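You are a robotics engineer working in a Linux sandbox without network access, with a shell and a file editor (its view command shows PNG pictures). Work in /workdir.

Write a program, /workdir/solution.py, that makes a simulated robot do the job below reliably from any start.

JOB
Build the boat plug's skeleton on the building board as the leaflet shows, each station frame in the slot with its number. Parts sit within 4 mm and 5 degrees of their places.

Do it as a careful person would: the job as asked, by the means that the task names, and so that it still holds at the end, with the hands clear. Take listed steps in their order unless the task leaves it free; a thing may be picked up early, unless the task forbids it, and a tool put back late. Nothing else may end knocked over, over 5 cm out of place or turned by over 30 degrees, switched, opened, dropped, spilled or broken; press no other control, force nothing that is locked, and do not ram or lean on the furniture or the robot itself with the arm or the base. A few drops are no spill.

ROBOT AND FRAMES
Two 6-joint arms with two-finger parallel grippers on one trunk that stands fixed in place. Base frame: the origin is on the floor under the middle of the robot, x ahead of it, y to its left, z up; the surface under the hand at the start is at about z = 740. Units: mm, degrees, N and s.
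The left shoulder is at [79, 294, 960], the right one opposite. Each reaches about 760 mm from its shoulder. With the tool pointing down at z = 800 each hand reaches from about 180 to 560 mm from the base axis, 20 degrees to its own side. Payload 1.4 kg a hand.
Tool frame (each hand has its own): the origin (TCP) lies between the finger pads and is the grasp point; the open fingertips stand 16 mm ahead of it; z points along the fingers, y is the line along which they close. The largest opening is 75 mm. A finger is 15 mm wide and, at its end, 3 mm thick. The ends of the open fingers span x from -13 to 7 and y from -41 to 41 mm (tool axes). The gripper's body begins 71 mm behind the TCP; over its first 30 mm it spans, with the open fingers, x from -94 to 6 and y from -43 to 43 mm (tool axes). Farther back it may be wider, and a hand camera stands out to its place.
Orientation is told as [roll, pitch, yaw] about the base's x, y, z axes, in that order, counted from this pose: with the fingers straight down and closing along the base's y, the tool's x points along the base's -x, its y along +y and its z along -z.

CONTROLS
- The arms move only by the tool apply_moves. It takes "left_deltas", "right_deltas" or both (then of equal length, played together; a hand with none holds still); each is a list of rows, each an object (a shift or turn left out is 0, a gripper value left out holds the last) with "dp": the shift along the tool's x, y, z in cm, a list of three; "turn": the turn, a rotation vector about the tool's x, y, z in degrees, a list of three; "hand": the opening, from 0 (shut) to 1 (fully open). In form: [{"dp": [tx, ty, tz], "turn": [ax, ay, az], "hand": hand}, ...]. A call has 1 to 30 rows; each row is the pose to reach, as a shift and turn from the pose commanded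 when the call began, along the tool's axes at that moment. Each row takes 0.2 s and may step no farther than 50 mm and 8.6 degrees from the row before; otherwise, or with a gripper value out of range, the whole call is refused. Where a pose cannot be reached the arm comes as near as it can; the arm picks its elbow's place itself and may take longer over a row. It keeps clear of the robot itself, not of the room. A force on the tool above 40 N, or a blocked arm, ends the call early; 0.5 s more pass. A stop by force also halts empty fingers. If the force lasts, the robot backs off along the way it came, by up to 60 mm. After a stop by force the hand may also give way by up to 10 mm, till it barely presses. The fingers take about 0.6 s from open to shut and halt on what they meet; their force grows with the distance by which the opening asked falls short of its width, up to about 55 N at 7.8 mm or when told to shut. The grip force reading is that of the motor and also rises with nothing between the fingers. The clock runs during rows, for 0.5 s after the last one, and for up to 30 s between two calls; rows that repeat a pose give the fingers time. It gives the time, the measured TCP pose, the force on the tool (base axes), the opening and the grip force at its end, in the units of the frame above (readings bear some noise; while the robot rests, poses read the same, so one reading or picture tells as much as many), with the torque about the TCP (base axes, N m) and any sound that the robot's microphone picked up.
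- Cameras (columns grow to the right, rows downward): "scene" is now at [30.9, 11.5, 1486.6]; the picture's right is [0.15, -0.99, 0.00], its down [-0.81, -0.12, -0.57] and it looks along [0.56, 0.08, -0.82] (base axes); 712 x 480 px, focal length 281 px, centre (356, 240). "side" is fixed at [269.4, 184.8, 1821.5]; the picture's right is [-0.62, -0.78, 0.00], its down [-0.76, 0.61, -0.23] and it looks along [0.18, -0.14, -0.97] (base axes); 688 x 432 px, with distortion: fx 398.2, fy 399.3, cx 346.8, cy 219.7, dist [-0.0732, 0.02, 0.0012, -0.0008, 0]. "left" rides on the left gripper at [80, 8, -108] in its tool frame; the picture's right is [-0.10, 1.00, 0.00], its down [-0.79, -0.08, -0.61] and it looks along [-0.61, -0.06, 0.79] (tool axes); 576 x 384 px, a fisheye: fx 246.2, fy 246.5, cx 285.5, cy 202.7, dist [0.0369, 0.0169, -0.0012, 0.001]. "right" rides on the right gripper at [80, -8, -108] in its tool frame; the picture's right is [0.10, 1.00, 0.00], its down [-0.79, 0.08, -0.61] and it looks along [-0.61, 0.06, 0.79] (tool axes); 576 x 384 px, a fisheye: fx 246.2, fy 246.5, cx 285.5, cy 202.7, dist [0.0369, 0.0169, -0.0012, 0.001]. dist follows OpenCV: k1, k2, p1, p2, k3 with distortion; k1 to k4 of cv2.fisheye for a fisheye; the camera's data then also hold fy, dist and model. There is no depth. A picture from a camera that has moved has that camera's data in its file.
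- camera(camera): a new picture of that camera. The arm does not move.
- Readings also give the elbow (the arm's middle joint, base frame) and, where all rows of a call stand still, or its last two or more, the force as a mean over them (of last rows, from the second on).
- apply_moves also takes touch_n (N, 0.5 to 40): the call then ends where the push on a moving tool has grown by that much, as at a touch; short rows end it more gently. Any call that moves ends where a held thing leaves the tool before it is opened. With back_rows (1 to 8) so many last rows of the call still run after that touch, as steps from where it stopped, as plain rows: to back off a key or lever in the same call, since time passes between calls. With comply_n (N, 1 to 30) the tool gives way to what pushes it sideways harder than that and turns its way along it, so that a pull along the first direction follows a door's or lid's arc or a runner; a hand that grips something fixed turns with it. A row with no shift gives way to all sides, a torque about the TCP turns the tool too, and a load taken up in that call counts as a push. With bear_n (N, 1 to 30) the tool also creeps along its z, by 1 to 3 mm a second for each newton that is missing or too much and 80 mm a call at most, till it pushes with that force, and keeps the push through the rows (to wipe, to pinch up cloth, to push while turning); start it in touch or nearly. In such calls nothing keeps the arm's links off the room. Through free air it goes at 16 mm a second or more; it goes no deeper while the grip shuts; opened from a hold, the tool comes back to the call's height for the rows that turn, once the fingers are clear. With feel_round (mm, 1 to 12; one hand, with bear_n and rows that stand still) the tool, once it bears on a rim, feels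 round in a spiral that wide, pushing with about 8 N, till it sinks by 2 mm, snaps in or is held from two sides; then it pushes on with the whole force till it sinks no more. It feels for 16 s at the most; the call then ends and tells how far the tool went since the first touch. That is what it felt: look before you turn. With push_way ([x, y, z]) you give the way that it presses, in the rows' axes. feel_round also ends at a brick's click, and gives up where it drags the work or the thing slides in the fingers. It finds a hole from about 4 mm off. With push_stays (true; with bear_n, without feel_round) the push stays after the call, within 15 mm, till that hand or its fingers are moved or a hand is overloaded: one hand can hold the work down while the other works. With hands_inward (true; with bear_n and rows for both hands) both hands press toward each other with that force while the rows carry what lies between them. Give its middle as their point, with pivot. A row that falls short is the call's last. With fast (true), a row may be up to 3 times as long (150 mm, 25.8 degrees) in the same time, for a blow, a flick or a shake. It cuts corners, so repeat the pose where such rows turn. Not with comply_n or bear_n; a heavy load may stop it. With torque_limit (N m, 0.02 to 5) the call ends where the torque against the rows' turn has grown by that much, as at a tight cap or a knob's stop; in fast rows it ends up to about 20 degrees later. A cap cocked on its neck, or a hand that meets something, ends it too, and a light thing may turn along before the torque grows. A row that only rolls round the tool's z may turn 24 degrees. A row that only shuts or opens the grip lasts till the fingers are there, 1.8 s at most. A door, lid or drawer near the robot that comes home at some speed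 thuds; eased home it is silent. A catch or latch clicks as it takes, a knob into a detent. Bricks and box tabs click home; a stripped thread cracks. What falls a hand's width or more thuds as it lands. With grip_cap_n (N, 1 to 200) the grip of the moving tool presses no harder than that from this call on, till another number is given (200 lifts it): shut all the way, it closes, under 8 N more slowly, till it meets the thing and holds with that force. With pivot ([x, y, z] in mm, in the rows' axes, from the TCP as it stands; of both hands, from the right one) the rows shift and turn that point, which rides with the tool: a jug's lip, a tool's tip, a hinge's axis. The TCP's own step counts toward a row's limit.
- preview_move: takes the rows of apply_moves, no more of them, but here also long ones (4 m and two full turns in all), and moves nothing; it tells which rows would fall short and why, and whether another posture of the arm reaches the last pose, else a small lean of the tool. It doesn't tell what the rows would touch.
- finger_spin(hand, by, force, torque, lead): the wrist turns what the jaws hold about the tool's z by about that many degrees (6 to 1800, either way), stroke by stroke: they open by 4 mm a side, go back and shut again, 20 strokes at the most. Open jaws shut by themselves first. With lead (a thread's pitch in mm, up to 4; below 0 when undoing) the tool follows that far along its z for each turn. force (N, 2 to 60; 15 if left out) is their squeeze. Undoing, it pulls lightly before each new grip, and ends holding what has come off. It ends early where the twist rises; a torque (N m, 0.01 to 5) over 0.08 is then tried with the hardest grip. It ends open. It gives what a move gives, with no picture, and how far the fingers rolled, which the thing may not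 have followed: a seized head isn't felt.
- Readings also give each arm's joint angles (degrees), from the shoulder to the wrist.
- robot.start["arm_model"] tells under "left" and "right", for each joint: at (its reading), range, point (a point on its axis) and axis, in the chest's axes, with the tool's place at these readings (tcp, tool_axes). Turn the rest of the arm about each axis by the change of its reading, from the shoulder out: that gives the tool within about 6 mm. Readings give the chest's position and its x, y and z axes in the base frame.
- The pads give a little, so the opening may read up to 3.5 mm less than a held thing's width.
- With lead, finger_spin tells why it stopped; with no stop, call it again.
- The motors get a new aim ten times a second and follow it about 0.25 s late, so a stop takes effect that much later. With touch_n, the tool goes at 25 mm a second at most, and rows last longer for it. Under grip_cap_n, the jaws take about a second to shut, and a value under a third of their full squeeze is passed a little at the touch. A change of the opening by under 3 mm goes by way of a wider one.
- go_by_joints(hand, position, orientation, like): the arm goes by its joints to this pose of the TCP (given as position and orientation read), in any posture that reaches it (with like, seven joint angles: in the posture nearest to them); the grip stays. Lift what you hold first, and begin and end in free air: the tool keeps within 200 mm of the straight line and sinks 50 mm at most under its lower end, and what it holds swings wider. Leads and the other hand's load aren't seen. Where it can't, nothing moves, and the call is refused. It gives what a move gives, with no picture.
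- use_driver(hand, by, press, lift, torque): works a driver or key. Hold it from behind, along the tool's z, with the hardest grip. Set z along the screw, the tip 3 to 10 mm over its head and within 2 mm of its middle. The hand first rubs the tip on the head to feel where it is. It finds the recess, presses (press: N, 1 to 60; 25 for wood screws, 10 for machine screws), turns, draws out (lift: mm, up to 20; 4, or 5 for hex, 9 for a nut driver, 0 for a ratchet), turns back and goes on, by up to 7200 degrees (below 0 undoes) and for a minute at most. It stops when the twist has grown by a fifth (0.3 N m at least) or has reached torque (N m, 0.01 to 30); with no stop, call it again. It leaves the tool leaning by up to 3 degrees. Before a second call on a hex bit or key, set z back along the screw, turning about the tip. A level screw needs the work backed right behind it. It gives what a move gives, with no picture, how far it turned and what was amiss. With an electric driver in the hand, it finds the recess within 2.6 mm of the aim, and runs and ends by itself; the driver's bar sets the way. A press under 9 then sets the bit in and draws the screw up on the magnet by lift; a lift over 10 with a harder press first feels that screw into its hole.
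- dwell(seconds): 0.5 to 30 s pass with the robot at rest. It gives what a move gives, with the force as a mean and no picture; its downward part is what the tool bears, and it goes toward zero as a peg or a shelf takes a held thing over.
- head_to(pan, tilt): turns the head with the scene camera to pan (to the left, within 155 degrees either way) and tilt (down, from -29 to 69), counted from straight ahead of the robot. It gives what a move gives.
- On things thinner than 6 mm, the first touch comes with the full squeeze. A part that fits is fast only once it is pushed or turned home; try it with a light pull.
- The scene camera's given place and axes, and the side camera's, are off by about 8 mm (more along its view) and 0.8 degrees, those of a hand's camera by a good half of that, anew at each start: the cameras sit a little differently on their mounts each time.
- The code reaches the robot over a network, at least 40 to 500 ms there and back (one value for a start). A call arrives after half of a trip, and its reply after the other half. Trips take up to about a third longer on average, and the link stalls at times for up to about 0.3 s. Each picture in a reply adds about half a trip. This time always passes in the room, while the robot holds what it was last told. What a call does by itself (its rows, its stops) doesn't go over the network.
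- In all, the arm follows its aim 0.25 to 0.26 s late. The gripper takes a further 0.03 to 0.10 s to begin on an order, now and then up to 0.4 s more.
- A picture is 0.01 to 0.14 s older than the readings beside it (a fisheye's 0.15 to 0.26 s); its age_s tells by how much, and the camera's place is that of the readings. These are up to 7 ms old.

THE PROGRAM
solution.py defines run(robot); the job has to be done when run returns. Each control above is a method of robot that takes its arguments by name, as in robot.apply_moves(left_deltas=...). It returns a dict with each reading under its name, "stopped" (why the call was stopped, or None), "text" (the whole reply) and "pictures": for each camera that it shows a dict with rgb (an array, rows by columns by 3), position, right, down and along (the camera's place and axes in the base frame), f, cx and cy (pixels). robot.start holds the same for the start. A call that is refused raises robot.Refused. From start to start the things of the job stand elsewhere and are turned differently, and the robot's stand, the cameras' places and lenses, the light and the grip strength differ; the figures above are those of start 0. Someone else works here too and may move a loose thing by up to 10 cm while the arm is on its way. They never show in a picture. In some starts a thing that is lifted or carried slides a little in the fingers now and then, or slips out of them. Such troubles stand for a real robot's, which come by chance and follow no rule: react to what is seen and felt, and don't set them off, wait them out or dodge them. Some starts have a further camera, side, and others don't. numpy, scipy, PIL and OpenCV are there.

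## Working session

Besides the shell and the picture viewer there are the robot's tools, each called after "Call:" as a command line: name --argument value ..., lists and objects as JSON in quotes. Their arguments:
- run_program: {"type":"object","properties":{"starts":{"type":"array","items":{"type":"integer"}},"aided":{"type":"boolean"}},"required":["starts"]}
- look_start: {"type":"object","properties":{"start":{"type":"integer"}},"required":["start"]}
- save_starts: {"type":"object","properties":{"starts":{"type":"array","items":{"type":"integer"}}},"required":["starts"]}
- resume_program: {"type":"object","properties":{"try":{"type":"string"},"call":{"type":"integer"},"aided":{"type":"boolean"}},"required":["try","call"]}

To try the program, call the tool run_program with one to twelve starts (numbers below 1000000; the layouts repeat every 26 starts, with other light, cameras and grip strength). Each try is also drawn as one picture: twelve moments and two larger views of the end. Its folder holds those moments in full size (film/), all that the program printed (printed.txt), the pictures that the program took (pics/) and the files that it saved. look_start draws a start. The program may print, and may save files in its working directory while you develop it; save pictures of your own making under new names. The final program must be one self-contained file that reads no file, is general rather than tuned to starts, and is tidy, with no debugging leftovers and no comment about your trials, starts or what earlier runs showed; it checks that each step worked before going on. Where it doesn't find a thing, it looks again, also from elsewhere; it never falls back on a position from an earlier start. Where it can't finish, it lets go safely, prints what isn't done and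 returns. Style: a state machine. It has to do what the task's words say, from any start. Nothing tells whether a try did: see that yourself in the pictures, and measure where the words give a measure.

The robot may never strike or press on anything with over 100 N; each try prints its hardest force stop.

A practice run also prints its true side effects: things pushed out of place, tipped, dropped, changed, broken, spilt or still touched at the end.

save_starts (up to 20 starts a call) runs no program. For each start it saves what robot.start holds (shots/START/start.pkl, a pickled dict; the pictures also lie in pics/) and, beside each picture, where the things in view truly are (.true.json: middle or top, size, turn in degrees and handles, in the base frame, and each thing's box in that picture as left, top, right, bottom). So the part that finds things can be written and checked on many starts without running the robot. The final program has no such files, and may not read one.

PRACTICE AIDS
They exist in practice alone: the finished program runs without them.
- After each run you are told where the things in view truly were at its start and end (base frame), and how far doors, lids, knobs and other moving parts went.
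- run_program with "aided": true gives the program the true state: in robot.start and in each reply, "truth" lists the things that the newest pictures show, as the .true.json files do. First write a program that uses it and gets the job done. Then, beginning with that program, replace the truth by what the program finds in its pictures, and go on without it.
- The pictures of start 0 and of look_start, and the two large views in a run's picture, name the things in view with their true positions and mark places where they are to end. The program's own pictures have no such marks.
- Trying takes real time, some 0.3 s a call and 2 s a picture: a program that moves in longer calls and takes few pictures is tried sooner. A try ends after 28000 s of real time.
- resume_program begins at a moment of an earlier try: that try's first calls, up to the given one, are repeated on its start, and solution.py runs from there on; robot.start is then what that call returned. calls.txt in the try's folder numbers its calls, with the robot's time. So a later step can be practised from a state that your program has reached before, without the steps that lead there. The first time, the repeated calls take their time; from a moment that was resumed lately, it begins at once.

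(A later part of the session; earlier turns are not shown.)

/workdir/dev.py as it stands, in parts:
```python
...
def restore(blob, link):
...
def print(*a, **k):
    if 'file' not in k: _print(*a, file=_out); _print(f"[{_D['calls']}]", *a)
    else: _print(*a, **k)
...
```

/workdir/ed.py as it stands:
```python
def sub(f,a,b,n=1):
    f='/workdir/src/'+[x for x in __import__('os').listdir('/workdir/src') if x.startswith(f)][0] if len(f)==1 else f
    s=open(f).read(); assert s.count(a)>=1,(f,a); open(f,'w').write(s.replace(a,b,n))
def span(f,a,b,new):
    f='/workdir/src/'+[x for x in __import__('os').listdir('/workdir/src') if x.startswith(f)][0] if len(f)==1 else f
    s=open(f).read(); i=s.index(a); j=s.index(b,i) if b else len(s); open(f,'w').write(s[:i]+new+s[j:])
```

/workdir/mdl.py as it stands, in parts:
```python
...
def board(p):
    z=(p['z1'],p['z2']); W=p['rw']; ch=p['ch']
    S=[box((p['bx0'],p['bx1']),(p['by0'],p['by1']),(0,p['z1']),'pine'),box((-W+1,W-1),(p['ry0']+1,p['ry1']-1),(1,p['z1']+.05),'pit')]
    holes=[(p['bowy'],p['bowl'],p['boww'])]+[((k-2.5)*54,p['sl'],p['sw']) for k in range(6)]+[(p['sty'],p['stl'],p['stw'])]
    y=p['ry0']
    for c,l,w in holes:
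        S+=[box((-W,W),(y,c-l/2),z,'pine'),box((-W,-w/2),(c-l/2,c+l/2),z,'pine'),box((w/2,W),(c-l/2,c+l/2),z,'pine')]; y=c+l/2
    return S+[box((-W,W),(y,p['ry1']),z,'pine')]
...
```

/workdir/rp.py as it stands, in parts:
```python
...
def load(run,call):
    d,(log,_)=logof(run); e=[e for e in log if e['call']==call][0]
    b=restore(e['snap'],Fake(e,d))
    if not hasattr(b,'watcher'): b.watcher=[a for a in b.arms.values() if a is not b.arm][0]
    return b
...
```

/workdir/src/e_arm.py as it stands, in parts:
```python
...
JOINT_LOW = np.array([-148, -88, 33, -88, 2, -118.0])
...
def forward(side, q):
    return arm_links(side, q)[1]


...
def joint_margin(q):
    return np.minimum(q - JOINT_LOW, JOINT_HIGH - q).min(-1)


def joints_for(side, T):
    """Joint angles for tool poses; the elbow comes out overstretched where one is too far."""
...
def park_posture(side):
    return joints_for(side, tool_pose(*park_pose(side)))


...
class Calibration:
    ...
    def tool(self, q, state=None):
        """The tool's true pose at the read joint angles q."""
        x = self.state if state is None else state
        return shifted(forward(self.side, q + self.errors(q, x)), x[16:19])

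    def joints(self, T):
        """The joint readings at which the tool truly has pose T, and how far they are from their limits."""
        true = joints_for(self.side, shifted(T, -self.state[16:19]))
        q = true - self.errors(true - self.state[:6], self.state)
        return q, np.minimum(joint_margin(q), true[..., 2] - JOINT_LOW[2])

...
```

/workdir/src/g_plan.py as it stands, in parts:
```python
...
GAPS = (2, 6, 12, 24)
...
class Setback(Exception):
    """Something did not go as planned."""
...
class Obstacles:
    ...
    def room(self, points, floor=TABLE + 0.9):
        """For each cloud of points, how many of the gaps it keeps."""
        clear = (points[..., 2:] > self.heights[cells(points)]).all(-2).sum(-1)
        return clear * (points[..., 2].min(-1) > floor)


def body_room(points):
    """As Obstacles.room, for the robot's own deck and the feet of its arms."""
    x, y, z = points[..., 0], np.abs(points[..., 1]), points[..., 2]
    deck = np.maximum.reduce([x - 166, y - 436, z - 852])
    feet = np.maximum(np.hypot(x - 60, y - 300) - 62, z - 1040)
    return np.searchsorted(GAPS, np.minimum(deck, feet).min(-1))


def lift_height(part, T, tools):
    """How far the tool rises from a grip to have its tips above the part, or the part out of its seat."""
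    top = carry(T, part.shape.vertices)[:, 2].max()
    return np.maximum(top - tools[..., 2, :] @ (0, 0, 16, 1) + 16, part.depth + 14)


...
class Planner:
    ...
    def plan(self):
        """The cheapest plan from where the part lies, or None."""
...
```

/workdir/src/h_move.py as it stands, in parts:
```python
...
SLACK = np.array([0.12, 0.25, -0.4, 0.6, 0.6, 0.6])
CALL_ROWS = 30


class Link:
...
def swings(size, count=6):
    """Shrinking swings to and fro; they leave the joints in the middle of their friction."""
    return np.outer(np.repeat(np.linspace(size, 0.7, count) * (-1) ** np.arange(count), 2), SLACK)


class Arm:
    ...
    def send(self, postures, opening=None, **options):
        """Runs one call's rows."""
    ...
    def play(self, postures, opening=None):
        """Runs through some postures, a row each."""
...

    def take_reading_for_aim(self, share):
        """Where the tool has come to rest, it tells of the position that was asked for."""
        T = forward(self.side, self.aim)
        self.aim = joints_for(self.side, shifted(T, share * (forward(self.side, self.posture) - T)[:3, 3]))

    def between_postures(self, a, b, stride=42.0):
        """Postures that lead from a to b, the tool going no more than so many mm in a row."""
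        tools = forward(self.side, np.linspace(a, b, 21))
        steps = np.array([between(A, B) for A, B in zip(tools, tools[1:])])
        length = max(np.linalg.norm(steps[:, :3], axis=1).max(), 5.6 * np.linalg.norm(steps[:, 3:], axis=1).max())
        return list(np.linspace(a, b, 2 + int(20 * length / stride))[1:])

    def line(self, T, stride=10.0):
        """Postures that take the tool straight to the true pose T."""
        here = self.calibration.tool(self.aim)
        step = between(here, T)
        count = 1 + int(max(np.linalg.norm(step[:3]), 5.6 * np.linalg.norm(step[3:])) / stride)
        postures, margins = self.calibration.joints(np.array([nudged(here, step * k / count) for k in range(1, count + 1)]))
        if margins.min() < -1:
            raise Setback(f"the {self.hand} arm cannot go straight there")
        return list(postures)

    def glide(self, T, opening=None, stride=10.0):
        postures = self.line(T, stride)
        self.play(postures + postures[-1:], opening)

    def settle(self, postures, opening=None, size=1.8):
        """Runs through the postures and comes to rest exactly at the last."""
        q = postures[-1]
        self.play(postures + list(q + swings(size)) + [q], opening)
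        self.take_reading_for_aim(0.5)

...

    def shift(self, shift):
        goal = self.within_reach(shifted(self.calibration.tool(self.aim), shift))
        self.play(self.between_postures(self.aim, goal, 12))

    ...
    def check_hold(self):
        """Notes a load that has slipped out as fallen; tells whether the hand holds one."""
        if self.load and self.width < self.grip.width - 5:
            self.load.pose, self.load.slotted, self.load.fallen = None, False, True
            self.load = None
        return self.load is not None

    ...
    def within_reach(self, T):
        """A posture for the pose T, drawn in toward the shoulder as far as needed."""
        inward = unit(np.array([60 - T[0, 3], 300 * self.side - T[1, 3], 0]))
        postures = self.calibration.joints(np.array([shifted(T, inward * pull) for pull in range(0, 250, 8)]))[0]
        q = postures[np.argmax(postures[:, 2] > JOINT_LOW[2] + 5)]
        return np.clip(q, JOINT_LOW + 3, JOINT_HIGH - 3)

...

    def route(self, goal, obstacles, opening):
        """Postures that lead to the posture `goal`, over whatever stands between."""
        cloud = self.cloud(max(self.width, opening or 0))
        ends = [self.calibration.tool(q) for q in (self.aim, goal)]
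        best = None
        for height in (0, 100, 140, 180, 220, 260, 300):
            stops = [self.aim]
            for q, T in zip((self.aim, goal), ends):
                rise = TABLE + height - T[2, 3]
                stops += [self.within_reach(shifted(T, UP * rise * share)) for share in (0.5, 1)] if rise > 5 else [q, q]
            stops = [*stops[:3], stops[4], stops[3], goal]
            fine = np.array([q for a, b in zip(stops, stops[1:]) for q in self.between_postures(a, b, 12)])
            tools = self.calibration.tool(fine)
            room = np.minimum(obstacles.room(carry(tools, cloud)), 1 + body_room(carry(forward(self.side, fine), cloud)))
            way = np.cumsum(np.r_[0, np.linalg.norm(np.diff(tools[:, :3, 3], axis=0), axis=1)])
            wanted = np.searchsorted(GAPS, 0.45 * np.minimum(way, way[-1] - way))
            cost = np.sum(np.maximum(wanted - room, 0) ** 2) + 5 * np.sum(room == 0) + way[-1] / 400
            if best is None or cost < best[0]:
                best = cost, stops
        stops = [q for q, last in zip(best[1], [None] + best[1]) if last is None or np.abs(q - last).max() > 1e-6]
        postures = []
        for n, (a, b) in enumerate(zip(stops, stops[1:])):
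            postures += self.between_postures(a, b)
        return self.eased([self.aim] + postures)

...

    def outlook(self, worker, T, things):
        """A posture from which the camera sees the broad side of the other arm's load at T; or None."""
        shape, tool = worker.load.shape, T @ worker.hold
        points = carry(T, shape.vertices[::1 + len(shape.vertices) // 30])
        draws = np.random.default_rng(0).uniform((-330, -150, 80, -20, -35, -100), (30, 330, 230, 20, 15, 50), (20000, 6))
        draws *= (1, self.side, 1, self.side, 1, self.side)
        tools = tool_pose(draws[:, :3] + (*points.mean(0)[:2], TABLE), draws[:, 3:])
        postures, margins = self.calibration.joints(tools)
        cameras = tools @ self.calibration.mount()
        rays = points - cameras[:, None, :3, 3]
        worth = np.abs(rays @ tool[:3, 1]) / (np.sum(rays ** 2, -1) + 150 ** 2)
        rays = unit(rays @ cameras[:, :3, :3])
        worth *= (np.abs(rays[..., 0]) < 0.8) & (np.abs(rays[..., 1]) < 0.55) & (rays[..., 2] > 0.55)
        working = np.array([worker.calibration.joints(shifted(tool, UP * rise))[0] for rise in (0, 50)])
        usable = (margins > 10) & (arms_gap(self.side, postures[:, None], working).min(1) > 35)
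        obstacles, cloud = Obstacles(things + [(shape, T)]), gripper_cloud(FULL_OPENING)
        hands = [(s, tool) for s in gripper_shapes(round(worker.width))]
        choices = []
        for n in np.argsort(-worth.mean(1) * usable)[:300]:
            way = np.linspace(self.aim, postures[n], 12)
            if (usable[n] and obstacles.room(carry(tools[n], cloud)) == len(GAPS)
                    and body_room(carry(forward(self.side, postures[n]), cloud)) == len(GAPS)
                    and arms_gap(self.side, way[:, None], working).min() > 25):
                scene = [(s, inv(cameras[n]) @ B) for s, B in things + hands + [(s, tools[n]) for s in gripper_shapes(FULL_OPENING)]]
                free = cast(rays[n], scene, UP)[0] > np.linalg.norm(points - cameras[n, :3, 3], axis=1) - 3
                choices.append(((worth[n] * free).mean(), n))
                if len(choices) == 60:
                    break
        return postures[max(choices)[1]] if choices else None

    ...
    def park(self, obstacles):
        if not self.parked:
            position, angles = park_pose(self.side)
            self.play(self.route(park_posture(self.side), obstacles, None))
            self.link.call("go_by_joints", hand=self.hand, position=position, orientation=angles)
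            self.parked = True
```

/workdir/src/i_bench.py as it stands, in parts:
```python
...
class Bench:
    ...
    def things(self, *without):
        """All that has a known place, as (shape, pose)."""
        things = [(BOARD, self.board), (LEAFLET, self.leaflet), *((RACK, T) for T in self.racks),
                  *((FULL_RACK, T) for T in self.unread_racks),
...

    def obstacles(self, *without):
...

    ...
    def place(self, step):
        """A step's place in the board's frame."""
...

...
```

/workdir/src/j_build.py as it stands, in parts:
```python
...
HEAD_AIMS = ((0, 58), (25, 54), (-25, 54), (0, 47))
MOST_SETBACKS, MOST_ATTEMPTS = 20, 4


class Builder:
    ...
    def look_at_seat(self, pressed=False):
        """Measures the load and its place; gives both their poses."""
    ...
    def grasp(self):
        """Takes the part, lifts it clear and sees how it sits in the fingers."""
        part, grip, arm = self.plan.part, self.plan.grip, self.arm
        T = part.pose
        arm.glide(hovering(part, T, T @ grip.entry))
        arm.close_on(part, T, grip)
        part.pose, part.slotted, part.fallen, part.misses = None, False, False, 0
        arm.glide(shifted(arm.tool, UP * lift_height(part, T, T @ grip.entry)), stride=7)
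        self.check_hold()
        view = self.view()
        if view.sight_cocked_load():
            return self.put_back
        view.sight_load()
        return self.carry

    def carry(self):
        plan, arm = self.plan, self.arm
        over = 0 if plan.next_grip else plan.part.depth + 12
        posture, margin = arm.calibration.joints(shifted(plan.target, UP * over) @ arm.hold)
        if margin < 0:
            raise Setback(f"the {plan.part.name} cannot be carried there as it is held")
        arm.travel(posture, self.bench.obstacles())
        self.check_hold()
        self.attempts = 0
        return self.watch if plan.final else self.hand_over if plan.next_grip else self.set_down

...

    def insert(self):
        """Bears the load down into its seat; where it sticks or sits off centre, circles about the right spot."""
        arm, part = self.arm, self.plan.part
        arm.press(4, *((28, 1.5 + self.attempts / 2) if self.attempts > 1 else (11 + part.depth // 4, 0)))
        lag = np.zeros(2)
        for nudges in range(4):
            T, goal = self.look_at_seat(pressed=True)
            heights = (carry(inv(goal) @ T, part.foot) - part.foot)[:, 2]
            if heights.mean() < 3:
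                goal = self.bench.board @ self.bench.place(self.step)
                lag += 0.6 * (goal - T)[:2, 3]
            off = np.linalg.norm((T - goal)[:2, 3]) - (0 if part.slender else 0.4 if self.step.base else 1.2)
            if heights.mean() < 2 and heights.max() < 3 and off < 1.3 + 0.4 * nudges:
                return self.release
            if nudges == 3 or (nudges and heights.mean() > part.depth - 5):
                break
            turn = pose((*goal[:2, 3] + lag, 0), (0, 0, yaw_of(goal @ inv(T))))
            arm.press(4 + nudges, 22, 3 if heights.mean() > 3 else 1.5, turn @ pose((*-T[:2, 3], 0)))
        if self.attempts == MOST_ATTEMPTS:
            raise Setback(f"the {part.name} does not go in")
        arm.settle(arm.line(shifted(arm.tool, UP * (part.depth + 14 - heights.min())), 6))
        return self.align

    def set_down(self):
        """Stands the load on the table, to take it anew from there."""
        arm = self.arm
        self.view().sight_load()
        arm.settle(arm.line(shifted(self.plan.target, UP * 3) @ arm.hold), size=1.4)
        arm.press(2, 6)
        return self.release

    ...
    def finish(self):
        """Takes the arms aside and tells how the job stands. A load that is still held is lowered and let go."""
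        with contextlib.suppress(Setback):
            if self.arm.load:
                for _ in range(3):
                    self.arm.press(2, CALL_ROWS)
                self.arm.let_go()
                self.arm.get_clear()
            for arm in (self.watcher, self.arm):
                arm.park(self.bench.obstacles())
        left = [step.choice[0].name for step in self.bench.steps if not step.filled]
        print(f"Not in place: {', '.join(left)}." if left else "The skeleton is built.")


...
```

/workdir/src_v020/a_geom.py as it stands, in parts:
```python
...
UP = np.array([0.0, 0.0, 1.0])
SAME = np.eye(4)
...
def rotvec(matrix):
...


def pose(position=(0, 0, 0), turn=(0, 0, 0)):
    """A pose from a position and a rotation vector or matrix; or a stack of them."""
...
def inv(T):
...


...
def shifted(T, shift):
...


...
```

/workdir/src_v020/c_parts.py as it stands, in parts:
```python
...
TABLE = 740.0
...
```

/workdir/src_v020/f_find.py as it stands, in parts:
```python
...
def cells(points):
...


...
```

Call:
run_program --starts '[1,2,5]'

```text
start 1: the program ran to its end; ended at 197 s after 87 calls; force stops 0; side effects: none; picture: runs/025_start1/film.png
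truly, at the start (base frame, mm): first station frame middle [540.0, -345.0, 782.0], turned -90.0 degrees; second station frame middle [540.0, 295.0, 786.0], turned -90.0 degrees; third station frame middle [540.0, -395.0, 789.0], turned -90.0 degrees; fourth station frame middle [540.0, 395.0, 789.0], turned -90.0 degrees; fifth station frame middle [540.0, -295.0, 788.0], turned -90.0 degrees; sixth station frame middle [540.0, 345.0, 784.0], turned -90.0 degrees; stern block middle [322.0, 215.0, 773.0], turned 75.0 degrees; bow block middle [312.0, -419.0, 773.0], turned -26.0 degrees; curved stringer middle [369.0, 0.0, 747.0], turned -90.0 degrees; curved stringer middle [308.0, -2.0, 747.0], turned -91.0 degrees; keel fin middle [417.0, -362.0, 767.0], turned -56.0 degrees; rudder middle [762.0, 334.0, 761.0], turned 30.0 degrees; keel batten middle [424.0, 22.0, 760.0], turned -91.0 degrees
truly, at the end (base frame, mm): first station frame middle [540.0, -345.0, 782.0], turned -90.0 degrees; second station frame middle [540.0, 295.0, 786.0], turned -90.0 degrees; third station frame middle [540.0, -395.0, 789.0], turned -90.0 degrees; fourth station frame middle [540.0, 395.0, 789.0], turned -90.0 degrees; fifth station frame middle [540.0, -295.0, 788.0], turned -90.0 degrees; sixth station frame middle [540.0, 345.0, 784.0], turned -90.0 degrees; stern block middle [322.0, 215.0, 773.0], turned 75.0 degrees; bow block middle [312.0, -419.0, 773.0], turned -26.0 degrees; curved stringer middle [369.0, 0.0, 747.0], turned -90.0 degrees; curved stringer middle [308.0, -2.0, 747.0], turned -91.0 degrees; keel fin middle [417.0, -362.0, 767.0], turned -56.0 degrees; rudder middle [762.0, 334.0, 761.0], turned 30.0 degrees; keel batten middle [424.0, 22.0,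 760.0], turned -91.0 degrees
[4.5 0.5] end [  1.7   0.6 -15. ] lag [ 0.03  1.73 -3.96  2.59  0.09  0.03] dq 
right 540 ahead1     rest [-0.7 -0.3] end [  1.7  -0.3 -13.6] lag [-0.08  0.38  0.14 -0.63  0.04 -0.1 ] dq 
right 480 plain      rest [-2.  -0.4] end [  0.2   0.7 -14.4] lag [ 0.06  0.29  0.49 -0.8   0.03  0.11] dq [ 0.   0.2  5.3 -5.5  0.   0. ]
right 480 dither0.7  rest [0.7 0.1] end [ -0.9  -1.5 -14.5] lag [-0.09 -0.18  0.7  -0.31 -0.01  0.01] dq 
right 480 dither1.2  rest [1.1 0.6] end [ -0.6   0.  -16. ] lag [ 0.04  0.21  0.19 -0.21  0.01  0.14] dq 
right 480 ahead1     rest [2.  1.7] end [  0.2   0.  -17. ] lag [ 0.02  0.53 -0.9   0.66  0.06 -0.09] dq 
right 480 plain      rest [1.4 0.5] end [  1.5   0.3 -13.4] lag [-0.03  0.82 -0.85  0.16  0.09  0.06] dq [ 0.   1.   3.9 -4.9  0.   0. ]
right 480 dither0.7  rest [1.1 1. ] end [ -0.3   0.  -15.9] lag [ 0.02  0.24  0.45 -0.61 -0.    0.  ] dq 
right 480 dither1.2  rest [-1.  -0.4] end [ -1.5  -0.9 -15.6] lag [ 0.01  0.1   0.6  -0.35  0.08  0.02] dq 
right 480 ahead1     rest [2.8 1.4] end [  2.7   1.4 -13.8] lag [-0.01  1.11 -2.26  1.23 -0.01 -0.02] dq 
left 500 plain      rest [ 3. -1.] end [ -1.2   1.2 -14.3] lag [-0.05  0.55 -1.57  1.65  0.   -0.07] dq [ 0.  -0.7  6.9 -6.3  0.   0. ]
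left 500 dither0.7  rest [ 0.3 -0.3] end [ -0.5   0.9 -16.7] lag [-0.09  1.19 -1.71  1.31 -0.09 -0.04] dq 
left 500 dither1.2  rest [ 2.1 -1.4] end [  0.   -0.3 -14.5] lag [ 0.02  1.67 -3.72  2.73 -0.03  0.08] dq 
left 500 ahead1     rest [ 4.7 -3.7] end [  0.7  -1.7 -15.4] lag [ 0.09  1.74 -4.32  3.01 -0.1   0.1 ] dq 
left 440 plain      rest [ 1.6 -0.1] end [ 2.   0.1 -8.7] lag [-0.1   0.42 -1.14  0.86 -0.05  0.  ] dq [ 0.   1.9  3.1 -4.9  0.   0. ]
left 440 dither0.7  rest [ 0.9 -0.1] end [ -0.4   0.5 -13.4] lag [-0.08  0.25 -0.01 -0.01 -0.07 -0.07] dq 
left 440 dither1.2  rest [1.9 0.1] end [ -0.1   0.3 -14. ] lag [-0.02  0.21  0.16 -0.32  0.06 -0.01] dq 
left 440 ahead1     rest [0.2 0.6] end [  0.8   0.3 -16.2] lag [-0.13  0.38 -0.05 -0.32 -0.14 -0.12] dq 
left 540 plain      rest [-0.4  0.6] end [ -0.4   0.1 -24.1] lag [ 0.    0.44  0.2  -0.45 -0.03  0.01] dq [ 0.   1.6  3.  -4.5  0.   0. ]
left 540 dither0.7  rest [ 2.9 -1.7] end [ -0.2   0.2 -25.6] lag [-0.01  0.74 -1.19  1.11  0.01  0.04] dq 
left 540 dither1.2  rest [ 1.  -0.4] end [  0.5  -0.7 -23.6] lag [ 0.01  1.04 -1.45  1.02 -0.12 -0.04] dq 
left 540 ahead1     rest [ 2.5 -0.5] end [  1.4  -0.3 -26.5] lag [-0.04  0.94 -1.58  1.09  0.04  0.05] dq 
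[87] calls 87 pics 0 real 141

start 2: the program ran to its end; ended at 213 s after 87 calls; force stops 0; side effects: none; picture: runs/025_start2/film.png
truly, at the start (base frame, mm): first station frame middle [490.0, -345.0, 782.0], turned -90.0 degrees; second station frame middle [490.0, 295.0, 786.0], turned -90.0 degrees; third station frame middle [490.0, -395.0, 789.0], turned -90.0 degrees; fourth station frame middle [490.0, 395.0, 789.0], turned -90.0 degrees; fifth station frame middle [490.0, -295.0, 788.0], turned -90.0 degrees; sixth station frame middle [490.0, 345.0, 784.0], turned -90.0 degrees; stern block middle [305.0, 279.0, 773.0], turned 151.0 degrees; bow block middle [301.0, -269.0, 773.0], turned -177.0 degrees; curved stringer middle [319.0, 0.0, 747.0], turned -90.0 degrees; curved stringer middle [254.0, 15.0, 747.0], turned -89.0 degrees; keel fin middle [334.0, -384.0, 767.0], turned -62.0 degrees; rudder middle [382.0, 421.0, 761.0], turned -120.0 degrees; keel batten middle [385.0, 7.0, 760.0], turned 91.0 degrees
truly, at the end (base frame, mm): first station frame middle [490.0, -345.0, 782.0], turned -90.0 degrees; second station frame middle [490.0, 295.0, 786.0], turned -90.0 degrees; third station frame middle [490.0, -395.0, 789.0], turned -90.0 degrees; fourth station frame middle [490.0, 395.0, 789.0], turned -90.0 degrees; fifth station frame middle [490.0, -295.0, 788.0], turned -90.0 degrees; sixth station frame middle [490.0, 345.0, 784.0], turned -90.0 degrees; stern block middle [305.0, 279.0, 773.0], turned 151.0 degrees; bow block middle [301.0, -269.0, 773.0], turned -177.0 degrees; curved stringer middle [319.0, 0.0, 747.0], turned -90.0 degrees; curved stringer middle [254.0, 15.0, 747.0], turned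 -89.0 degrees; keel fin middle [334.0, -384.0, 767.0], turned -62.0 degrees; rudder middle [382.0, 421.0, 761.0], turned -120.0 degrees; keel batten middle [385.0, 7.0, 760.0], turned 91.0 degrees
4] end [  0.9   0.2 -13.5] lag [-0.    1.63 -3.16  2.02  0.05  0.14] dq 
right 540 ahead1     rest [3.8 2.8] end [  0.3   1.2 -18.4] lag [ 0.1   1.22 -3.05  2.22 -0.02  0.09] dq 
right 480 plain      rest [ 1. -1.] end [  1.4  -0.8 -10.2] lag [-0.19  0.83 -1.7   1.18 -0.06  0.  ] dq [ 0.   0.2  5.3 -5.5  0.   0. ]
right 480 dither0.7  rest [-1.  -0.3] end [ -0.1   0.2 -15.3] lag [ 0.06  0.73 -0.54  0.18  0.14  0.22] dq 
right 480 dither1.2  rest [0.6 0.7] end [ -0.4  -0.3 -14.8] lag [-0.    0.76 -1.    0.79  0.02  0.13] dq 
right 480 ahead1     rest [-0.4  1. ] end [ -0.6   1.2 -17.5] lag [ 0.15  0.79 -1.1   0.73 -0.01  0.11] dq 
right 480 plain      rest [1.3 0. ] end [  0.5  -0.8 -12.5] lag [-0.1   0.43 -0.46  0.24  0.01 -0.1 ] dq [ 0.   1.   3.9 -4.9  0.   0. ]
right 480 dither0.7  rest [2.2 1.8] end [  0.3   0.1 -14.3] lag [-0.01  0.62 -0.8   0.48 -0.02 -0.  ] dq 
right 480 dither1.2  rest [3.4 1.7] end [  0.9  -0.4 -13.1] lag [-0.08  0.51 -1.14  0.83  0.02 -0.08] dq 
right 480 ahead1     rest [0.6 1.4] end [ -0.7   1.  -16.6] lag [ 0.13  0.33 -0.14 -0.02 -0.03  0.12] dq 
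left 500 plain      rest [-0.3 -0.3] end [ -1.2   0.4 -12.3] lag [ 0.06 -0.38  0.75 -0.28  0.08  0.03] dq [ 0.  -0.7  6.9 -6.3  0.   0. ]
left 500 dither0.7  rest [ 2.4 -1.1] end [ -0.6   0.9 -17.1] lag [-0.08  0.25 -0.21  0.33 -0.08 -0.15] dq 
left 500 dither1.2  rest [ 1.  -0.6] end [ -0.1   0.  -14.9] lag [ 0.01  0.81 -1.51  1.11  0.01 -0.08] dq 
left 500 ahead1     rest [-0.5 -0.4] end [  0.9  -2.1 -12.4] lag [ 0.16  0.49 -0.5  -0.18  0.01  0.07] dq 
left 440 plain      rest [ 2.2 -0.1] end [  1.6   0.5 -12.9] lag [-0.15  0.56 -0.51  0.08 -0.05 -0.04] dq [ 0.   1.9  3.1 -4.9  0.   0. ]
left 440 dither0.7  rest [ 0.2 -0.6] end [ -0.6   0.2 -14.4] lag [ 0.01  0.24  0.24 -0.34  0.05  0.01] dq 
left 440 dither1.2  rest [ 1.3 -0.8] end [  0.7   0.1 -14. ] lag [-0.06  0.33 -0.16 -0.13 -0.05 -0.15] dq 
left 440 ahead1     rest [ 0.8 -0.6] end [ -0.3   0.1 -15.7] lag [ 0.01  0.19 -0.03 -0.02  0.05  0.02] dq 
left 540 plain      rest [ 0.9 -0.8] end [  0.3  -0.2 -23.2] lag [ 0.01  0.63 -0.66  0.36  0.02  0.05] dq [ 0.   1.6  3.  -4.5  0.   0. ]
left 540 dither0.7  rest [ 0.1 -0.5] end [ -0.5  -0.4 -25.9] lag [ 0.06  0.55 -0.21 -0.02 -0.    0.01] dq 
left 540 dither1.2  rest [-0.1  1.2] end [  0.2  -0.1 -22.3] lag [-0.02  0.63 -0.36  0.   -0.09  0.01] dq 
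left 540 ahead1     rest [ 3.8 -0.9] end [  1.    0.4 -27.4] lag [-0.11  0.66 -1.14  0.86 -0.08 -0.03] dq 
[87] calls 87 pics 0 real 150

start 5: the program ran to its end; ended at 201 s after 87 calls; force stops 0; side effects: none; picture: runs/025_start5/film.png
truly, at the start (base frame, mm): first station frame middle [490.0, -345.0, 782.0], turned -90.0 degrees; second station frame middle [490.0, 295.0, 786.0], turned -90.0 degrees; third station frame middle [490.0, -395.0, 789.0], turned -90.0 degrees; fourth station frame middle [490.0, 395.0, 789.0], turned -90.0 degrees; fifth station frame middle [490.0, -295.0, 788.0], turned -90.0 degrees; sixth station frame middle [490.0, 345.0, 784.0], turned -90.0 degrees; stern block middle [360.0, 203.0, 773.0], turned -95.0 degrees; bow block middle [280.0, -345.0, 773.0], turned -23.0 degrees; curved stringer middle [319.0, 0.0, 747.0], turned -90.0 degrees; curved stringer middle [263.0, -21.0, 747.0], turned -89.0 degrees; keel fin middle [322.0, -243.0, 767.0], turned -72.0 degrees; rudder middle [297.0, 418.0, 761.0], turned 67.0 degrees; keel batten middle [366.0, -52.0, 760.0], turned -89.0 degrees; leaflet middle [732.0, 103.0, 873.0], turned -91.0 degrees
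truly, at the end (base frame, mm): first station frame middle [490.0, -345.0, 782.0], turned -90.0 degrees; second station frame middle [490.0, 295.0, 786.0], turned -90.0 degrees; third station frame middle [490.0, -395.0, 789.0], turned -90.0 degrees; fourth station frame middle [490.0, 395.0, 789.0], turned -90.0 degrees; fifth station frame middle [490.0, -295.0, 788.0], turned -90.0 degrees; sixth station frame middle [490.0, 345.0, 784.0], turned -90.0 degrees; stern block middle [360.0, 203.0, 773.0], turned -95.0 degrees; bow block middle [280.0, -345.0, 773.0], turned -23.0 degrees; curved stringer middle [319.0, 0.0, 747.0], turned -90.0 degrees; curved stringer middle [263.0, -21.0, 747.0], turned -89.0 degrees; keel fin middle [322.0, -243.0, 767.0], turned -72.0 degrees; rudder middle [297.0, 418.0, 761.0], turned 67.0 degrees; keel batten middle [366.0, -52.0, 760.0], turned -89.0 degrees
.6] end [  3.6   0.2 -12.2] lag [-0.07  1.09 -2.47  1.04  0.13  0.07] dq 
right 540 ahead1     rest [-2.2 -1.8] end [ -2.6  -1.3 -21.1] lag [ 0.01 -0.93  2.66 -1.57  0.16  0.08] dq 
right 480 plain      rest [3.6 2. ] end [  0.5   0.5 -14.8] lag [ 0.03  1.43 -3.2   2.46  0.06  0.14] dq [ 0.   0.2  5.3 -5.5  0.   0. ]
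right 480 dither0.7  rest [ 1.8 -0.6] end [ -0.7  -1.2 -15.3] lag [-0.03  0.75 -1.76  1.79  0.1  -0.14] dq 
right 480 dither1.2  rest [3.3 1.2] end [  0.8  -0.3 -13.6] lag [-0.13  1.19 -2.82  2.25 -0.15 -0.1 ] dq 
right 480 ahead1     rest [3.8 3.5] end [  0.3   1.1 -15.2] lag [ 0.08  0.97 -2.88  2.34 -0.02  0.04] dq 
right 480 plain      rest [2.2 1.7] end [  0.6   0.7 -11.6] lag [ 0.04  0.44 -0.82  0.46  0.    0.03] dq [ 0.   1.   3.9 -4.9  0.   0. ]
right 480 dither0.7  rest [-0.5 -1.2] end [  0.3  -0.7 -15.2] lag [-0.11  0.49  0.44 -0.77 -0.08 -0.11] dq 
right 480 dither1.2  rest [1.3 0.9] end [ -0.   -0.8 -14.2] lag [-0.05  0.16  0.18 -0.22  0.09  0.04] dq 
right 480 ahead1     rest [2.1 1.9] end [  0.    0.9 -17. ] lag [ 0.08  0.68 -0.84  0.47  0.    0.09] dq 
left 500 plain      rest [-2.   1.5] end [ -1.3   1.6 -15.6] lag [-0.06  0.16  0.37 -0.    0.06  0.03] dq [ 0.  -0.7  6.9 -6.3  0.   0. ]
left 500 dither0.7  rest [ 2.4 -1.7] end [ -0.9   0.5 -16.6] lag [-0.03  1.18 -2.62  2.25 -0.1  -0.08] dq 
left 500 dither1.2  rest [-0.7  0.3] end [  0.3   0.  -12.6] lag [ 0.    1.29 -2.51  1.74  0.07  0.09] dq 
left 500 ahead1     rest [ 2.  -1.9] end [ -0.1  -0.9 -16.9] lag [ 0.08  0.9  -1.7   1.13 -0.05  0.1 ] dq 
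left 440 plain      rest [ 1.7 -1.7] end [ 1.3 -1.9 -8.3] lag [ 0.19  0.28 -1.34  1.2  -0.05  0.2 ] dq [ 0.   1.9  3.1 -4.9  0.   0. ]
left 440 dither0.7  rest [ 1.9 -0.6] end [  1.4  -0.5 -14.7] lag [ 0.04  0.47 -0.26 -0.27  0.07  0.04] dq 
left 440 dither1.2  rest [ 1.7 -0.6] end [ -0.1   0.2 -13.3] lag [-0.04  0.09 -0.02 -0.03 -0.04 -0.14] dq 
left 440 ahead1     rest [ 1.3 -1.4] end [ -0.1  -1.2 -16.3] lag [ 0.15  0.35 -0.17 -0.06 -0.05  0.06] dq 
left 540 plain      rest [-0.8  2. ] end [ -0.1   0.5 -23.3] lag [-0.08  0.6   0.13 -0.49 -0.16 -0.13] dq [ 0.   1.6  3.  -4.5  0.   0. ]
left 540 dither0.7  rest [ 1.6 -0. ] end [  0.8   1.1 -25. ] lag [-0.2   0.47  0.04 -0.42 -0.21 -0.02] dq 
left 540 dither1.2  rest [ 1.  -0.9] end [  1.1  -1.  -25. ] lag [ 0.03  0.79 -0.55 -0.14  0.04  0.18] dq 
left 540 ahead1     rest [ 0.5 -0.9] end [ -0.3   0.4 -27.1] lag [-0.06  0.17  0.39 -0.55 -0.14 -0.01] dq 
[87] calls 87 pics 0 real 144
```

```bash
cd /workdir && cp -r src src_v024 && cat ed.py && cat > e30.py <<'E'
from ed import *
span('h','    def take_reading_for_aim','    def between_postures','''    def take_reading_for_aim(self, play=0.0):
        """Where the tool has come to rest, give or take some play, tells of the position that was asked for."""
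        T = forward(self.side, self.aim)
        miss = (forward(self.side, self.posture) - T)[:3, 3]
        self.aim = joints_for(self.side, shifted(T, miss * (1 - play ** 2 / (miss @ miss + play ** 2 + 1e-9))))
        return np.linalg.norm(miss)

''')
span('h','    def settle(','    def shift(','''    def settle(self, postures, size=1.8):
        """Runs through the postures and comes to rest exactly at the last."""
        q = postures[-1]
        for way in (postures, [], []):
            self.play(way + list(q + swings(size)) + [q])
            if self.take_reading_for_aim(play=2.0) < 3:
                break

    def press(self, force, rows, radii=(0, 0), correction=SAME):
        """Bears straight down for some rows, after a correction, circling out to radii in x and y and in again."""
        count, here = np.arange(rows), self.calibration.tool(self.aim)
        shares = np.interp(count / rows, (0, 0.15, 0.45, 0.95), (0, 0.7, 1, 0))
        shifts = shares[:, None] * np.c_[radii[0] * np.cos(1.1 * count), radii[1] * np.sin(1.1 * count), 0 * count]
        postures = self.calibration.joints(shifted(correction @ here, shifts))[0]
        if postures[:, 2].min() < JOINT_LOW[2]:
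            raise Setback(f"the {self.hand} arm is too far stretched to press")
        postures[:-1] += QUIVER[0] * np.outer(np.resize((1, 1, -1, -1), rows - 1), SLACK)
        self.send(list(postures), bear_n=force, push_way=(-self.tool[2, :3]).tolist())
        self.take_reading_for_aim()

''')
sub('h','CALL_ROWS = 30\n','CALL_ROWS = 30\nQUIVER = [1.0]\n')
span('h','    def route(','    def outlook(','''    def high_way(self, goal, height):
        """Postures that rise to a height over the table, cross over, and sink to the posture `goal`."""
        sides = []
        for q in (self.aim, goal):
            T = self.calibration.tool(q)
            rise = TABLE + height - T[2, 3]
            sides.append([q] + [self.within_reach(shifted(T, UP * rise * share)) for share in (0.5, 1) if rise > 5])
        return sides[0] + sides[1][::-1]

    def low_way(self, goal, obstacles, lane):
        """Postures that take the load close over what lies beneath: toward the robot as far as x = lane,
        along the table while it turns, and from there to its goal."""
        middle, cloud = carry(inv(self.hold), self.load.shape.middle), self.cloud(self.width)
        first, last = carry(self.calibration.tool(np.array([self.aim, goal])), middle)[:, 0]
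        corners = np.array([first, *np.minimum((first, last), (lane, np.inf, np.inf)), last])
        legs = np.linspace(0, 3, 76)
        tools = self.calibration.tool(self.aim + np.clip(legs - 1, 0, 1)[:, None] * (goal - self.aim))
        places = np.array([np.interp(legs, range(4), column) for column in corners.T]).T * (1, 1, 0)
        tools = shifted(tools, places - carry(tools, middle)[:, 0])
        points = carry(tools, cloud)
        way = np.cumsum(np.r_[0, np.linalg.norm(np.diff(points, axis=0), axis=-1).max(1)])
        heights = obstacles.rise(points)
        heights[[0, -1]] = np.maximum(heights[[0, -1]], (first[2], last[2]))
        heights = (heights - 0.8 * np.abs(way - way[:, None])).max(1)
        return [self.aim, *(self.within_reach(shifted(T, UP * z)) for T, z in zip(tools, heights)), goal]

    def tightness(self, way, obstacles, cloud):
        """What a way costs for its length and, far more, for passing close by things."""
        postures = np.array(self.paced(way, 12))
        tools = self.calibration.tool(postures)
        room = np.minimum(obstacles.room(carry(tools, cloud)), 1 + body_room(carry(forward(self.side, postures), cloud)))
        gone = np.cumsum(np.r_[0, np.linalg.norm(np.diff(tools[:, :3, 3], axis=0), axis=1)])
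        wanted = np.searchsorted(GAPS, 0.45 * np.minimum(gone, gone[-1] - gone))
        return np.sum(np.maximum(wanted - room, 0) ** 2) + 5 * np.sum(room == 0) + gone[-1] / 400

    def route(self, goal, obstacles, opening=None, lane=None):
        """The rows that lead to the posture `goal`. Given a lane, a load keeps low unless that is too tight."""
        cloud = self.cloud(max(self.width, opening or 0))
        ways = [self.high_way(goal, height) for height in (0, 100, 140, 180, 220, 260, 300)]
        costs = [self.tightness(way, obstacles, cloud) for way in ways]
        if lane is not None:
            ways.append(self.low_way(goal, obstacles, lane))
            costs.append(self.tightness(ways[-1], obstacles, self.cloud(self.width)) - 8)
        return self.paced(ways[np.argmin(costs)], 25 if self.load else 42, ramp=(0.2, 0.55))

    def travel(self, goal, obstacles, opening=None, lane=None):
        self.play(self.route(goal, obstacles, opening, lane) + [goal] * 3, opening)

''')
span('h','    def between_postures','    def line(','''    def paced(self, way, stride, ramp=()):
        """Rows along a way of postures, the tool going so many mm in each; shorter ones at its ends, by `ramp`."""
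        fine = np.concatenate([np.linspace(a, b, 2 + int(np.abs(b - a).max() / 3))[1:] for a, b in zip(way, way[1:])])
        fine = np.r_[way[:1], fine]
        tools = forward(self.side, fine)
        steps = inv(tools[:-1]) @ tools[1:]
        turns = np.degrees(Rotation.from_matrix(steps[:, :3, :3]).magnitude())
        gone = np.cumsum(np.r_[0, np.maximum(np.linalg.norm(steps[:, :3, 3], axis=1), 5.6 * turns)])
        ramp = np.r_[0, ramp] * min(stride, gone[-1] / 2)
        inner = np.linspace(ramp[-1], gone[-1] - ramp[-1], 2 + int((gone[-1] - 2 * ramp[-1]) / stride))
        marks = np.r_[ramp[:-1], inner, gone[-1] - ramp[-2::-1]][1:]
        return list(np.array([np.interp(marks, gone, column) for column in fine.T]).T)

''')
sub('h','self.play(self.between_postures(self.aim, goal, 12))','self.play(self.paced([self.aim, goal], 12))')
sub('h','self.play(self.route(park_posture(self.side), obstacles, None))','self.play(self.route(park_posture(self.side), obstacles))')
sub('g','''        return clear * (points[..., 2].min(-1) > floor)
''','''        return clear * (points[..., 2].min(-1) > floor)

    def rise(self, points):
        """For each cloud of points, how far it has to rise to keep the widest gap."""
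        ground = np.maximum(self.heights[cells(points)][..., -1], TABLE + GAPS[-1])
        return (ground + 1 - points[..., 2]).max(-1)
''')
sub('j','''        arm.glide(shifted(arm.tool, UP * lift_height(part, T, T @ grip.entry)), stride=7)''','''        arm.glide(shifted(arm.tool, UP * (part.depth + 14)), stride=7)''')
sub('j','''        arm.travel(posture, self.bench.obstacles())
        self.check_hold()
        self.attempts = 0''','''        arm.travel(posture, self.bench.obstacles(), lane=self.bench.board[0, 3] - LANE)
        self.check_hold()
        self.attempts = 0''')
sub('j','MOST_SETBACKS, MOST_ATTEMPTS = 20, 4\n','LANE = 155.0\nMOST_SETBACKS, MOST_ATTEMPTS = 20, 4\n')
span('j','    def insert(','    def set_down(','''    def insert(self):
        """Bears the load down into its seat; where it sticks or has slid along the keel, eases it to the right spot."""
        arm, part, step = self.arm, self.plan.part, self.step
        oval, lead = np.array([1, 0.3 if part.slender else 1]), 0.0
        arm.press(4, *((28, oval * (1 + self.attempts / 2)) if self.attempts > 1 else (11 + part.depth // 4,)))
        for nudges in range(5):
            T, goal = self.look_at_seat(pressed=True)
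            heights = (carry(inv(goal) @ T, part.foot) - part.foot)[:, 2]
            down = heights.mean() < 2.5 and heights.max() < 4
            if down and step.base:
                T, goal = goal, self.bench.board @ self.bench.place(step)
            if down and abs(T[1, 3] - goal[1, 3]) < 1.7 + 0.3 * nudges:
                return self.release
            if nudges == 4 or (nudges > 1 and heights.mean() > part.depth - 5):
                break
            if down:
                lead += 0.6 * (goal[1, 3] - T[1, 3])
            raised_end = np.sign(carry(goal, part.foot)[heights.argmax(), 1] - goal[1, 3]) * part.slender * (not down)
            turn = rotvec(goal @ inv(T)) * (part.slender, 0, 1)
            target = pose((goal[0, 3], goal[1, 3] + lead - raised_end, T[2, 3] + (0 if down else 3)), turn)
            arm.press(4 + nudges // 2, 22, oval * (1.5 if down else 3), target @ pose(-T[:3, 3]))
        if self.attempts == MOST_ATTEMPTS:
            raise Setback(f"the {part.name} does not go in")
        arm.settle(arm.line(shifted(arm.tool, UP * (part.depth + 14 - heights.min())), 6))
        return self.align

''')
E
python3 e30.py; grep -n "between_postures\|eased\|settle(" src/*.py | cut -c1-150
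```

```text
def sub(f,a,b,n=1):
    f='/workdir/src/'+[x for x in __import__('os').listdir('/workdir/src') if x.startswith(f)][0] if len(f)==1 else f
    s=open(f).read(); assert s.count(a)>=1,(f,a); open(f,'w').write(s.replace(a,b,n))
def span(f,a,b,new):
    f='/workdir/src/'+[x for x in __import__('os').listdir('/workdir/src') if x.startswith(f)][0] if len(f)==1 else f
    s=open(f).read(); i=s.index(a); j=s.index(b,i) if b else len(s); open(f,'w').write(s[:i]+new+s[j:])
src/h_move.py:133:    def settle(self, postures, size=1.8):
src/h_move.py:163:        self.settle(self.line(entry), size=1.4)
src/j_build.py:317:        arm.settle(arm.line(shifted(goal, UP * (part.depth + 3)) @ arm.hold))
src/j_build.py:344:        arm.settle(arm.line(shifted(arm.tool, UP * (part.depth + 14 - heights.min())), 6))
src/j_build.py:351:        arm.settle(arm.line(shifted(self.plan.target, UP * 3) @ arm.hold), size=1.4)
```

```bash
cd /workdir && cat > e31.py <<'E'
from ed import *
sub('h','carry(inv(self.hold), self.load.shape.middle), self.cloud','carry(inv(self.hold), [self.load.shape.middle]), self.cloud')
sub('h','''    def settle(self, postures, size=1.8):
        """Runs through the postures and comes to rest exactly at the last."""
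        q = postures[-1]
        for way in (postures, [], []):
            self.play(way + list(q + swings(size)) + [q])
            if self.take_reading_for_aim(play=2.0) < 3:
                break
''','''    def settle(self, postures, size=1.8):
        """Runs through the postures and comes to rest at the last; gives by how many mm it has missed it."""
        q = postures[-1]
        self.play(postures + list(q + swings(size)) + [q])
        return self.take_reading_for_aim(play=2.0)
''')
sub('j','''        arm.settle(arm.line(shifted(goal, UP * (part.depth + 3)) @ arm.hold))
''','''        for _ in range(3):
            if arm.settle(arm.line(shifted(goal, UP * (part.depth + 3)) @ arm.hold)) < 3:
                break
''')
E
python3 e31.py; cat lib2.py | head -20; cat > h12.py <<'E'
exec(open('rp.py').read())
import time,sys
class L:
    def __init__(s,r): s.readings=r
n=0
for d in sorted(g for p in sys.argv[1:] for g in glob.glob('runs/'+p+'*')):
    log,snaps=pickle.load(open(d+'/log.pkl','rb'))
    for (c,st),blob in snaps.items():
        if st!='carry': continue
        e=[e for e in log if e['call']<=c][-1]
        if e['call']!=c: continue
        b=restore(blob,L(e['read'])); arm,plan=b.arm,b.plan
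        over=0 if plan.next_grip else plan.part.depth+12
        goal=arm.calibration.joints(shifted(plan.target,UP*over)@arm.hold)[0]
        ob=b.bench.obstacles(); cloud=arm.cloud(arm.width); t=time.time()
        hi=[arm.tightness(arm.high_way(goal,h),ob,cloud) for h in (0,100,140,180,220,260,300)]
        w=arm.low_way(goal,ob,b.bench.board[0,3]-LANE); lo=arm.tightness(w,ob,cloud)
        P=np.array(arm.paced(w,25,(0.2,0.55))); T=arm.calibration.tool(P)@inv(arm.hold)
        foot=carry(T,plan.part.shape.vertices)[...,2].min(1)-740; x=T[:,0,3]-b.bench.board[0,3]
        n+=1
        if lo-8>min(hi) or n%12==0: print(d[5:],c,plan.part.name,'hi',round(min(hi),1),'lo',round(lo,1),'rows',len(P),'foot',foot[::3].round().astype(int).tolist(),'x',x[::3].round().astype(int).tolist(),'jm',joint_margin(P).min().round(),round(time.time()-t,1))
print(n)
E
python3 h12.py 020 024 | cut -c1-250
```

```text
import pickle,json,glob,time,sys
for f in sorted(glob.glob('/workdir/src/*.py')): exec(compile(open(f).read(),f,'exec'))
from cam import start,truth
np.set_printoptions(precision=2,suppress=True,linewidth=200)
I4=np.eye(4)
def draw(pic,outs,sc=2,rot180=True):
    im=cv2.resize(pic.rgb,None,fx=sc,fy=sc,interpolation=cv2.INTER_CUBIC); im=(255*(im/255.)**.8).astype(np.uint8)
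    for o,T in outs:
        if not len(o): continue
        px=o.pixels(T); f,w=o.match(T,2.); m=np.abs(o.misses(T,f))
        for q,a,b in zip(px,w,m):
            c=(255,0,255) if a<.3 or b>1.5 else (0,0,255) if b<.6 else (255,255,0)
            x,y=np.round((q+.5)*sc-.5).astype(int); im[y:y+2,x:x+2]=c
    return im[::-1,::-1].copy() if rot180 and pic.fisheye else im
def tile(ims,cols,f='/workdir/v/a.png'):
    h=max(i.shape[0] for i in ims);w=max(i.shape[1] for i in ims)
    M=np.zeros((h*((len(ims)+cols-1)//cols),w*cols,3),np.uint8)
    for k,i in enumerate(ims): M[h*(k//cols):h*(k//cols)+i.shape[0],w*(k%cols):w*(k%cols)+i.shape[1]]=i
    cv2.imwrite(f,M[...,::-1])
020_start17 89 frame 1 hi 1.6 lo 240.1 rows 39 foot [61, 48, 72, 79, 66, 37, 44, 52, 65, 55, 50, 69, 60] x [-9, -62, -128, -156, -157, -158, -158, -158, -157, -156, -106, -39, 1] jm 6.0 0.1
020_start17 261 frame 6 hi 1.6 lo 68.1 rows 39 foot [54, 48, 25, 47, 36, 51, 52, 65, 53, 45, 42, 59, 60] x [-2, -59, -125, -125, -154, -158, -158, -158, -157, -156, -122, -55, -1] jm 3.0 0.1
020_start17 323 stringer hi 1.0 lo 235.3 rows 51 foot [46, 52, 59, 95, 118, 122, 124, 124, 123, 123, 116, 111, 92, 65, 50, 94, 115] x [-159, -158, -164, -174, -181, -179, -174, -163, -165, -167, -168, -169, -170, -169, -168, -113, -56] jm 5.0 0.2
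020_start17 355 keel batten hi 0.7 lo 0.7 rows 16 foot [44, 25, 63, 105, 123, 110] x [-117, -155, -141, -88, -24, 0] jm 20.0 0.1
020_start18 265 frame 6 hi 2.4 lo 2.8 rows 26 foot [30, 25, 39, 47, 51, 55, 101, 99, 49] x [-219, -208, -194, -180, -166, -138, -80, -38, -11] jm -19.0 0.1
020_start18 341 stringer hi 0.8 lo 10.3 rows 51 foot [45, 64, 65, 88, 114, 120, 123, 123, 123, 123, 116, 112, 94, 67, 62, 93, 115] x [-162, -175, -185, -202, -210, -216, -217, -209, -199, -177, -168, -169, -170, -169, -168, -114, -56] jm 5.0 0.2
020_start19 159 frame 3 hi 1.4 lo 4.9 rows 35 foot [65, 80, 80, 72, 75, 45, 38, 48, 61, 65, 59, 51] x [-5, -55, -129, -156, -157, -157, -157, -156, -156, -122, -50, 0] jm 15.0 0.1
020_start19 238 frame 6 hi 1.6 lo 25.1 rows 39 foot [54, 48, 54, 65, 26, 51, 52, 65, 53, 45, 43, 66, 60] x [-6, -61, -126, -156, -157, -158, -158, -158, -157, -156, -117, -52, 0] jm 6.0 0.1
020_start19 301 stringer hi 1.0 lo 114.3 rows 51 foot [50, 53, 64, 91, 116, 122, 123, 123, 123, 123, 117, 112, 93, 66, 51, 93, 115] x [-158, -157, -157, -157, -164, -166, -161, -163, -165, -167, -168, -169, -169, -169, -168, -114, -56] jm 7.0 0.2
020_start3 167 stern block hi 1.1 lo 4.0 rows 40 foot [44, 25, 25, 25, 25, 25, 29, 46, 46, 47, 48, 52, 59, 47] x [-165, -164, -163, -162, -162, -161, -160, -159, -158, -157, -155, -95, -24, 1] jm 14.0 0.1
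020_start3 187 frame 1 hi 1.6 lo 114.1 rows 37 foot [51, 48, 39, 63, 41, 50, 65, 59, 51, 51, 59, 75, 47] x [-7, -65, -136, -156, -157, -157, -157, -157, -156, -150, -79, -8, 1] jm 6.0 0.1
020_start3 321 frame 6 hi 1.8 lo 183.2 rows 40 foot [54, 48, 43, 76, 65, 43, 40, 51, 55, 65, 52, 59, 77, 47] x [-3, -59, -97, -92, -107, -158, -158, -158, -157, -156, -146, -76, -9, -1] jm 3.0 0.1
020_start3 399 stringer hi 1.1 lo 182.4 rows 51 foot [50, 78, 80, 56, 44, 71, 106, 113, 119, 123, 123, 118, 95, 64, 53, 93, 115] x [-188, -186, -184, -182, -181, -180, -180, -180, -179, -179, -178, -176, -174, -172, -168, -114, -56] jm 18.0 0.2
020_start3 571 rudder hi 0.7 lo 0.7 rows 26 foot [45, 25, 25, 25, 25, 39, 82, 111, 113] x [-234, -221, -205, -189, -173, -157, -106, -43, 2] jm 7.0 0.1
024_start11 284 frame 4 hi 1.4 lo 28.9 rows 35 foot [65, 48, 29, 25, 57, 67, 74, 82, 86, 53, 59, 51] x [-3, -55, -122, -156, -157, -157, -157, -156, -156, -125, -51, 0] jm 11.0 0.1
024_start2 93 frame 1 hi 1.6 lo 156.1 rows 39 foot [51, 53, 80, 67, 27, 41, 51, 60, 65, 51, 47, 59, 60] x [-2, -57, -121, -156, -157, -157, -158, -158, -157, -156, -122, -52, -1] jm 4.0 0.1
024_start20 46 bow block hi 0.2 lo 1.3 rows 19 foot [49, 26, 49, 60, 61, 49, 29] x [-149, -166, -181, -196, -210, -225, -231] jm 22.0 0.1
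024_start20 320 frame 6 hi 1.6 lo 41.1 rows 38 foot [54, 48, 25, 25, 34, 51, 53, 65, 53, 45, 51, 69, 51] x [-5, -61, -126, -156, -157, -158, -158, -158, -157, -155, -104, -36, 0] jm 5.0 0.1
024_start20 350 stringer hi 1.0 lo 0.8 rows 17 foot [42, 41, 84, 121, 123, 106] x [-220, -173, -120, -59, 14, 56] jm 14.0 0.1
024_start20 384 stringer hi 1.0 lo 184.4 rows 51 foot [46, 52, 59, 94, 117, 121, 123, 123, 123, 123, 116, 111, 93, 64, 49, 93, 115] x [-158, -157, -157, -158, -164, -166, -162, -163, -165, -167, -168, -169, -169, -169, -168, -114, -56] jm 7.0 0.2
024_start21 144 frame 1 hi 1.6 lo 10.1 rows 39 foot [55, 80, 80, 65, 36, 41, 49, 65, 65, 51, 51, 59, 60] x [-7, -56, -129, -154, -155, -158, -158, -158, -157, -156, -123, -53, 0] jm 3.0 0.1
024_start21 226 frame 4 hi 1.4 lo 5.9 rows 35 foot [65, 48, 29, 25, 25, 35, 75, 82, 86, 65, 64, 51] x [-6, -58, -124, -156, -157, -157, -157, -156, -156, -123, -49, 0] jm 11.0 0.1
024_start21 685 fin hi 1.3 lo 1.5 rows 29 foot [42, 25, 25, 25, 25, 25, 47, 92, 125, 128] x [-121, -155, -155, -155, -155, -156, -157, -110, -46, 1] jm 3.0 0.1
024_start22 306 frame 6 hi 1.9 lo 3.7 rows 31 foot [55, 48, 62, 63, 37, 39, 39, 39, 39, 35, 29] x [-5, -60, -125, -162, -172, -185, -198, -211, -224, -236, -242] jm 31.0 0.1
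024_start23 135 frame 2 hi 0.9 lo 2.4 rows 26 foot [58, 48, 30, 67, 61, 74, 51, 59, 51] x [-6, -61, -127, -155, -156, -155, -123, -51, -1] jm 26.0 0.1
024_start25 134 frame 2 hi 0.9 lo 3.4 rows 26 foot [58, 48, 29, 40, 56, 73, 65, 60, 51] x [-4, -59, -126, -155, -155, -155, -123, -50, 0] jm 28.0 0.1
024_start8 100 bow block hi 1.1 lo 6.2 rows 60 foot [62, 78, 57, 32, 25, 39, 39, 39, 39, 39, 39, 39, 39, 39, 39, 62, 98, 129, 160, 189] x [-134, -166, -183, -186, -187, -187, -186, -185, -182, -180, -178, -176, -175, -175, -177, -179, -183, -188, -19
024_start8 165 frame 1 hi 1.6 lo 191.1 rows 38 foot [51, 61, 80, 79, 34, 40, 49, 64, 65, 50, 51, 59, 51] x [-3, -56, -123, -156, -155, -157, -158, -158, -157, -156, -113, -43, -1] jm 3.0 0.1
172
```

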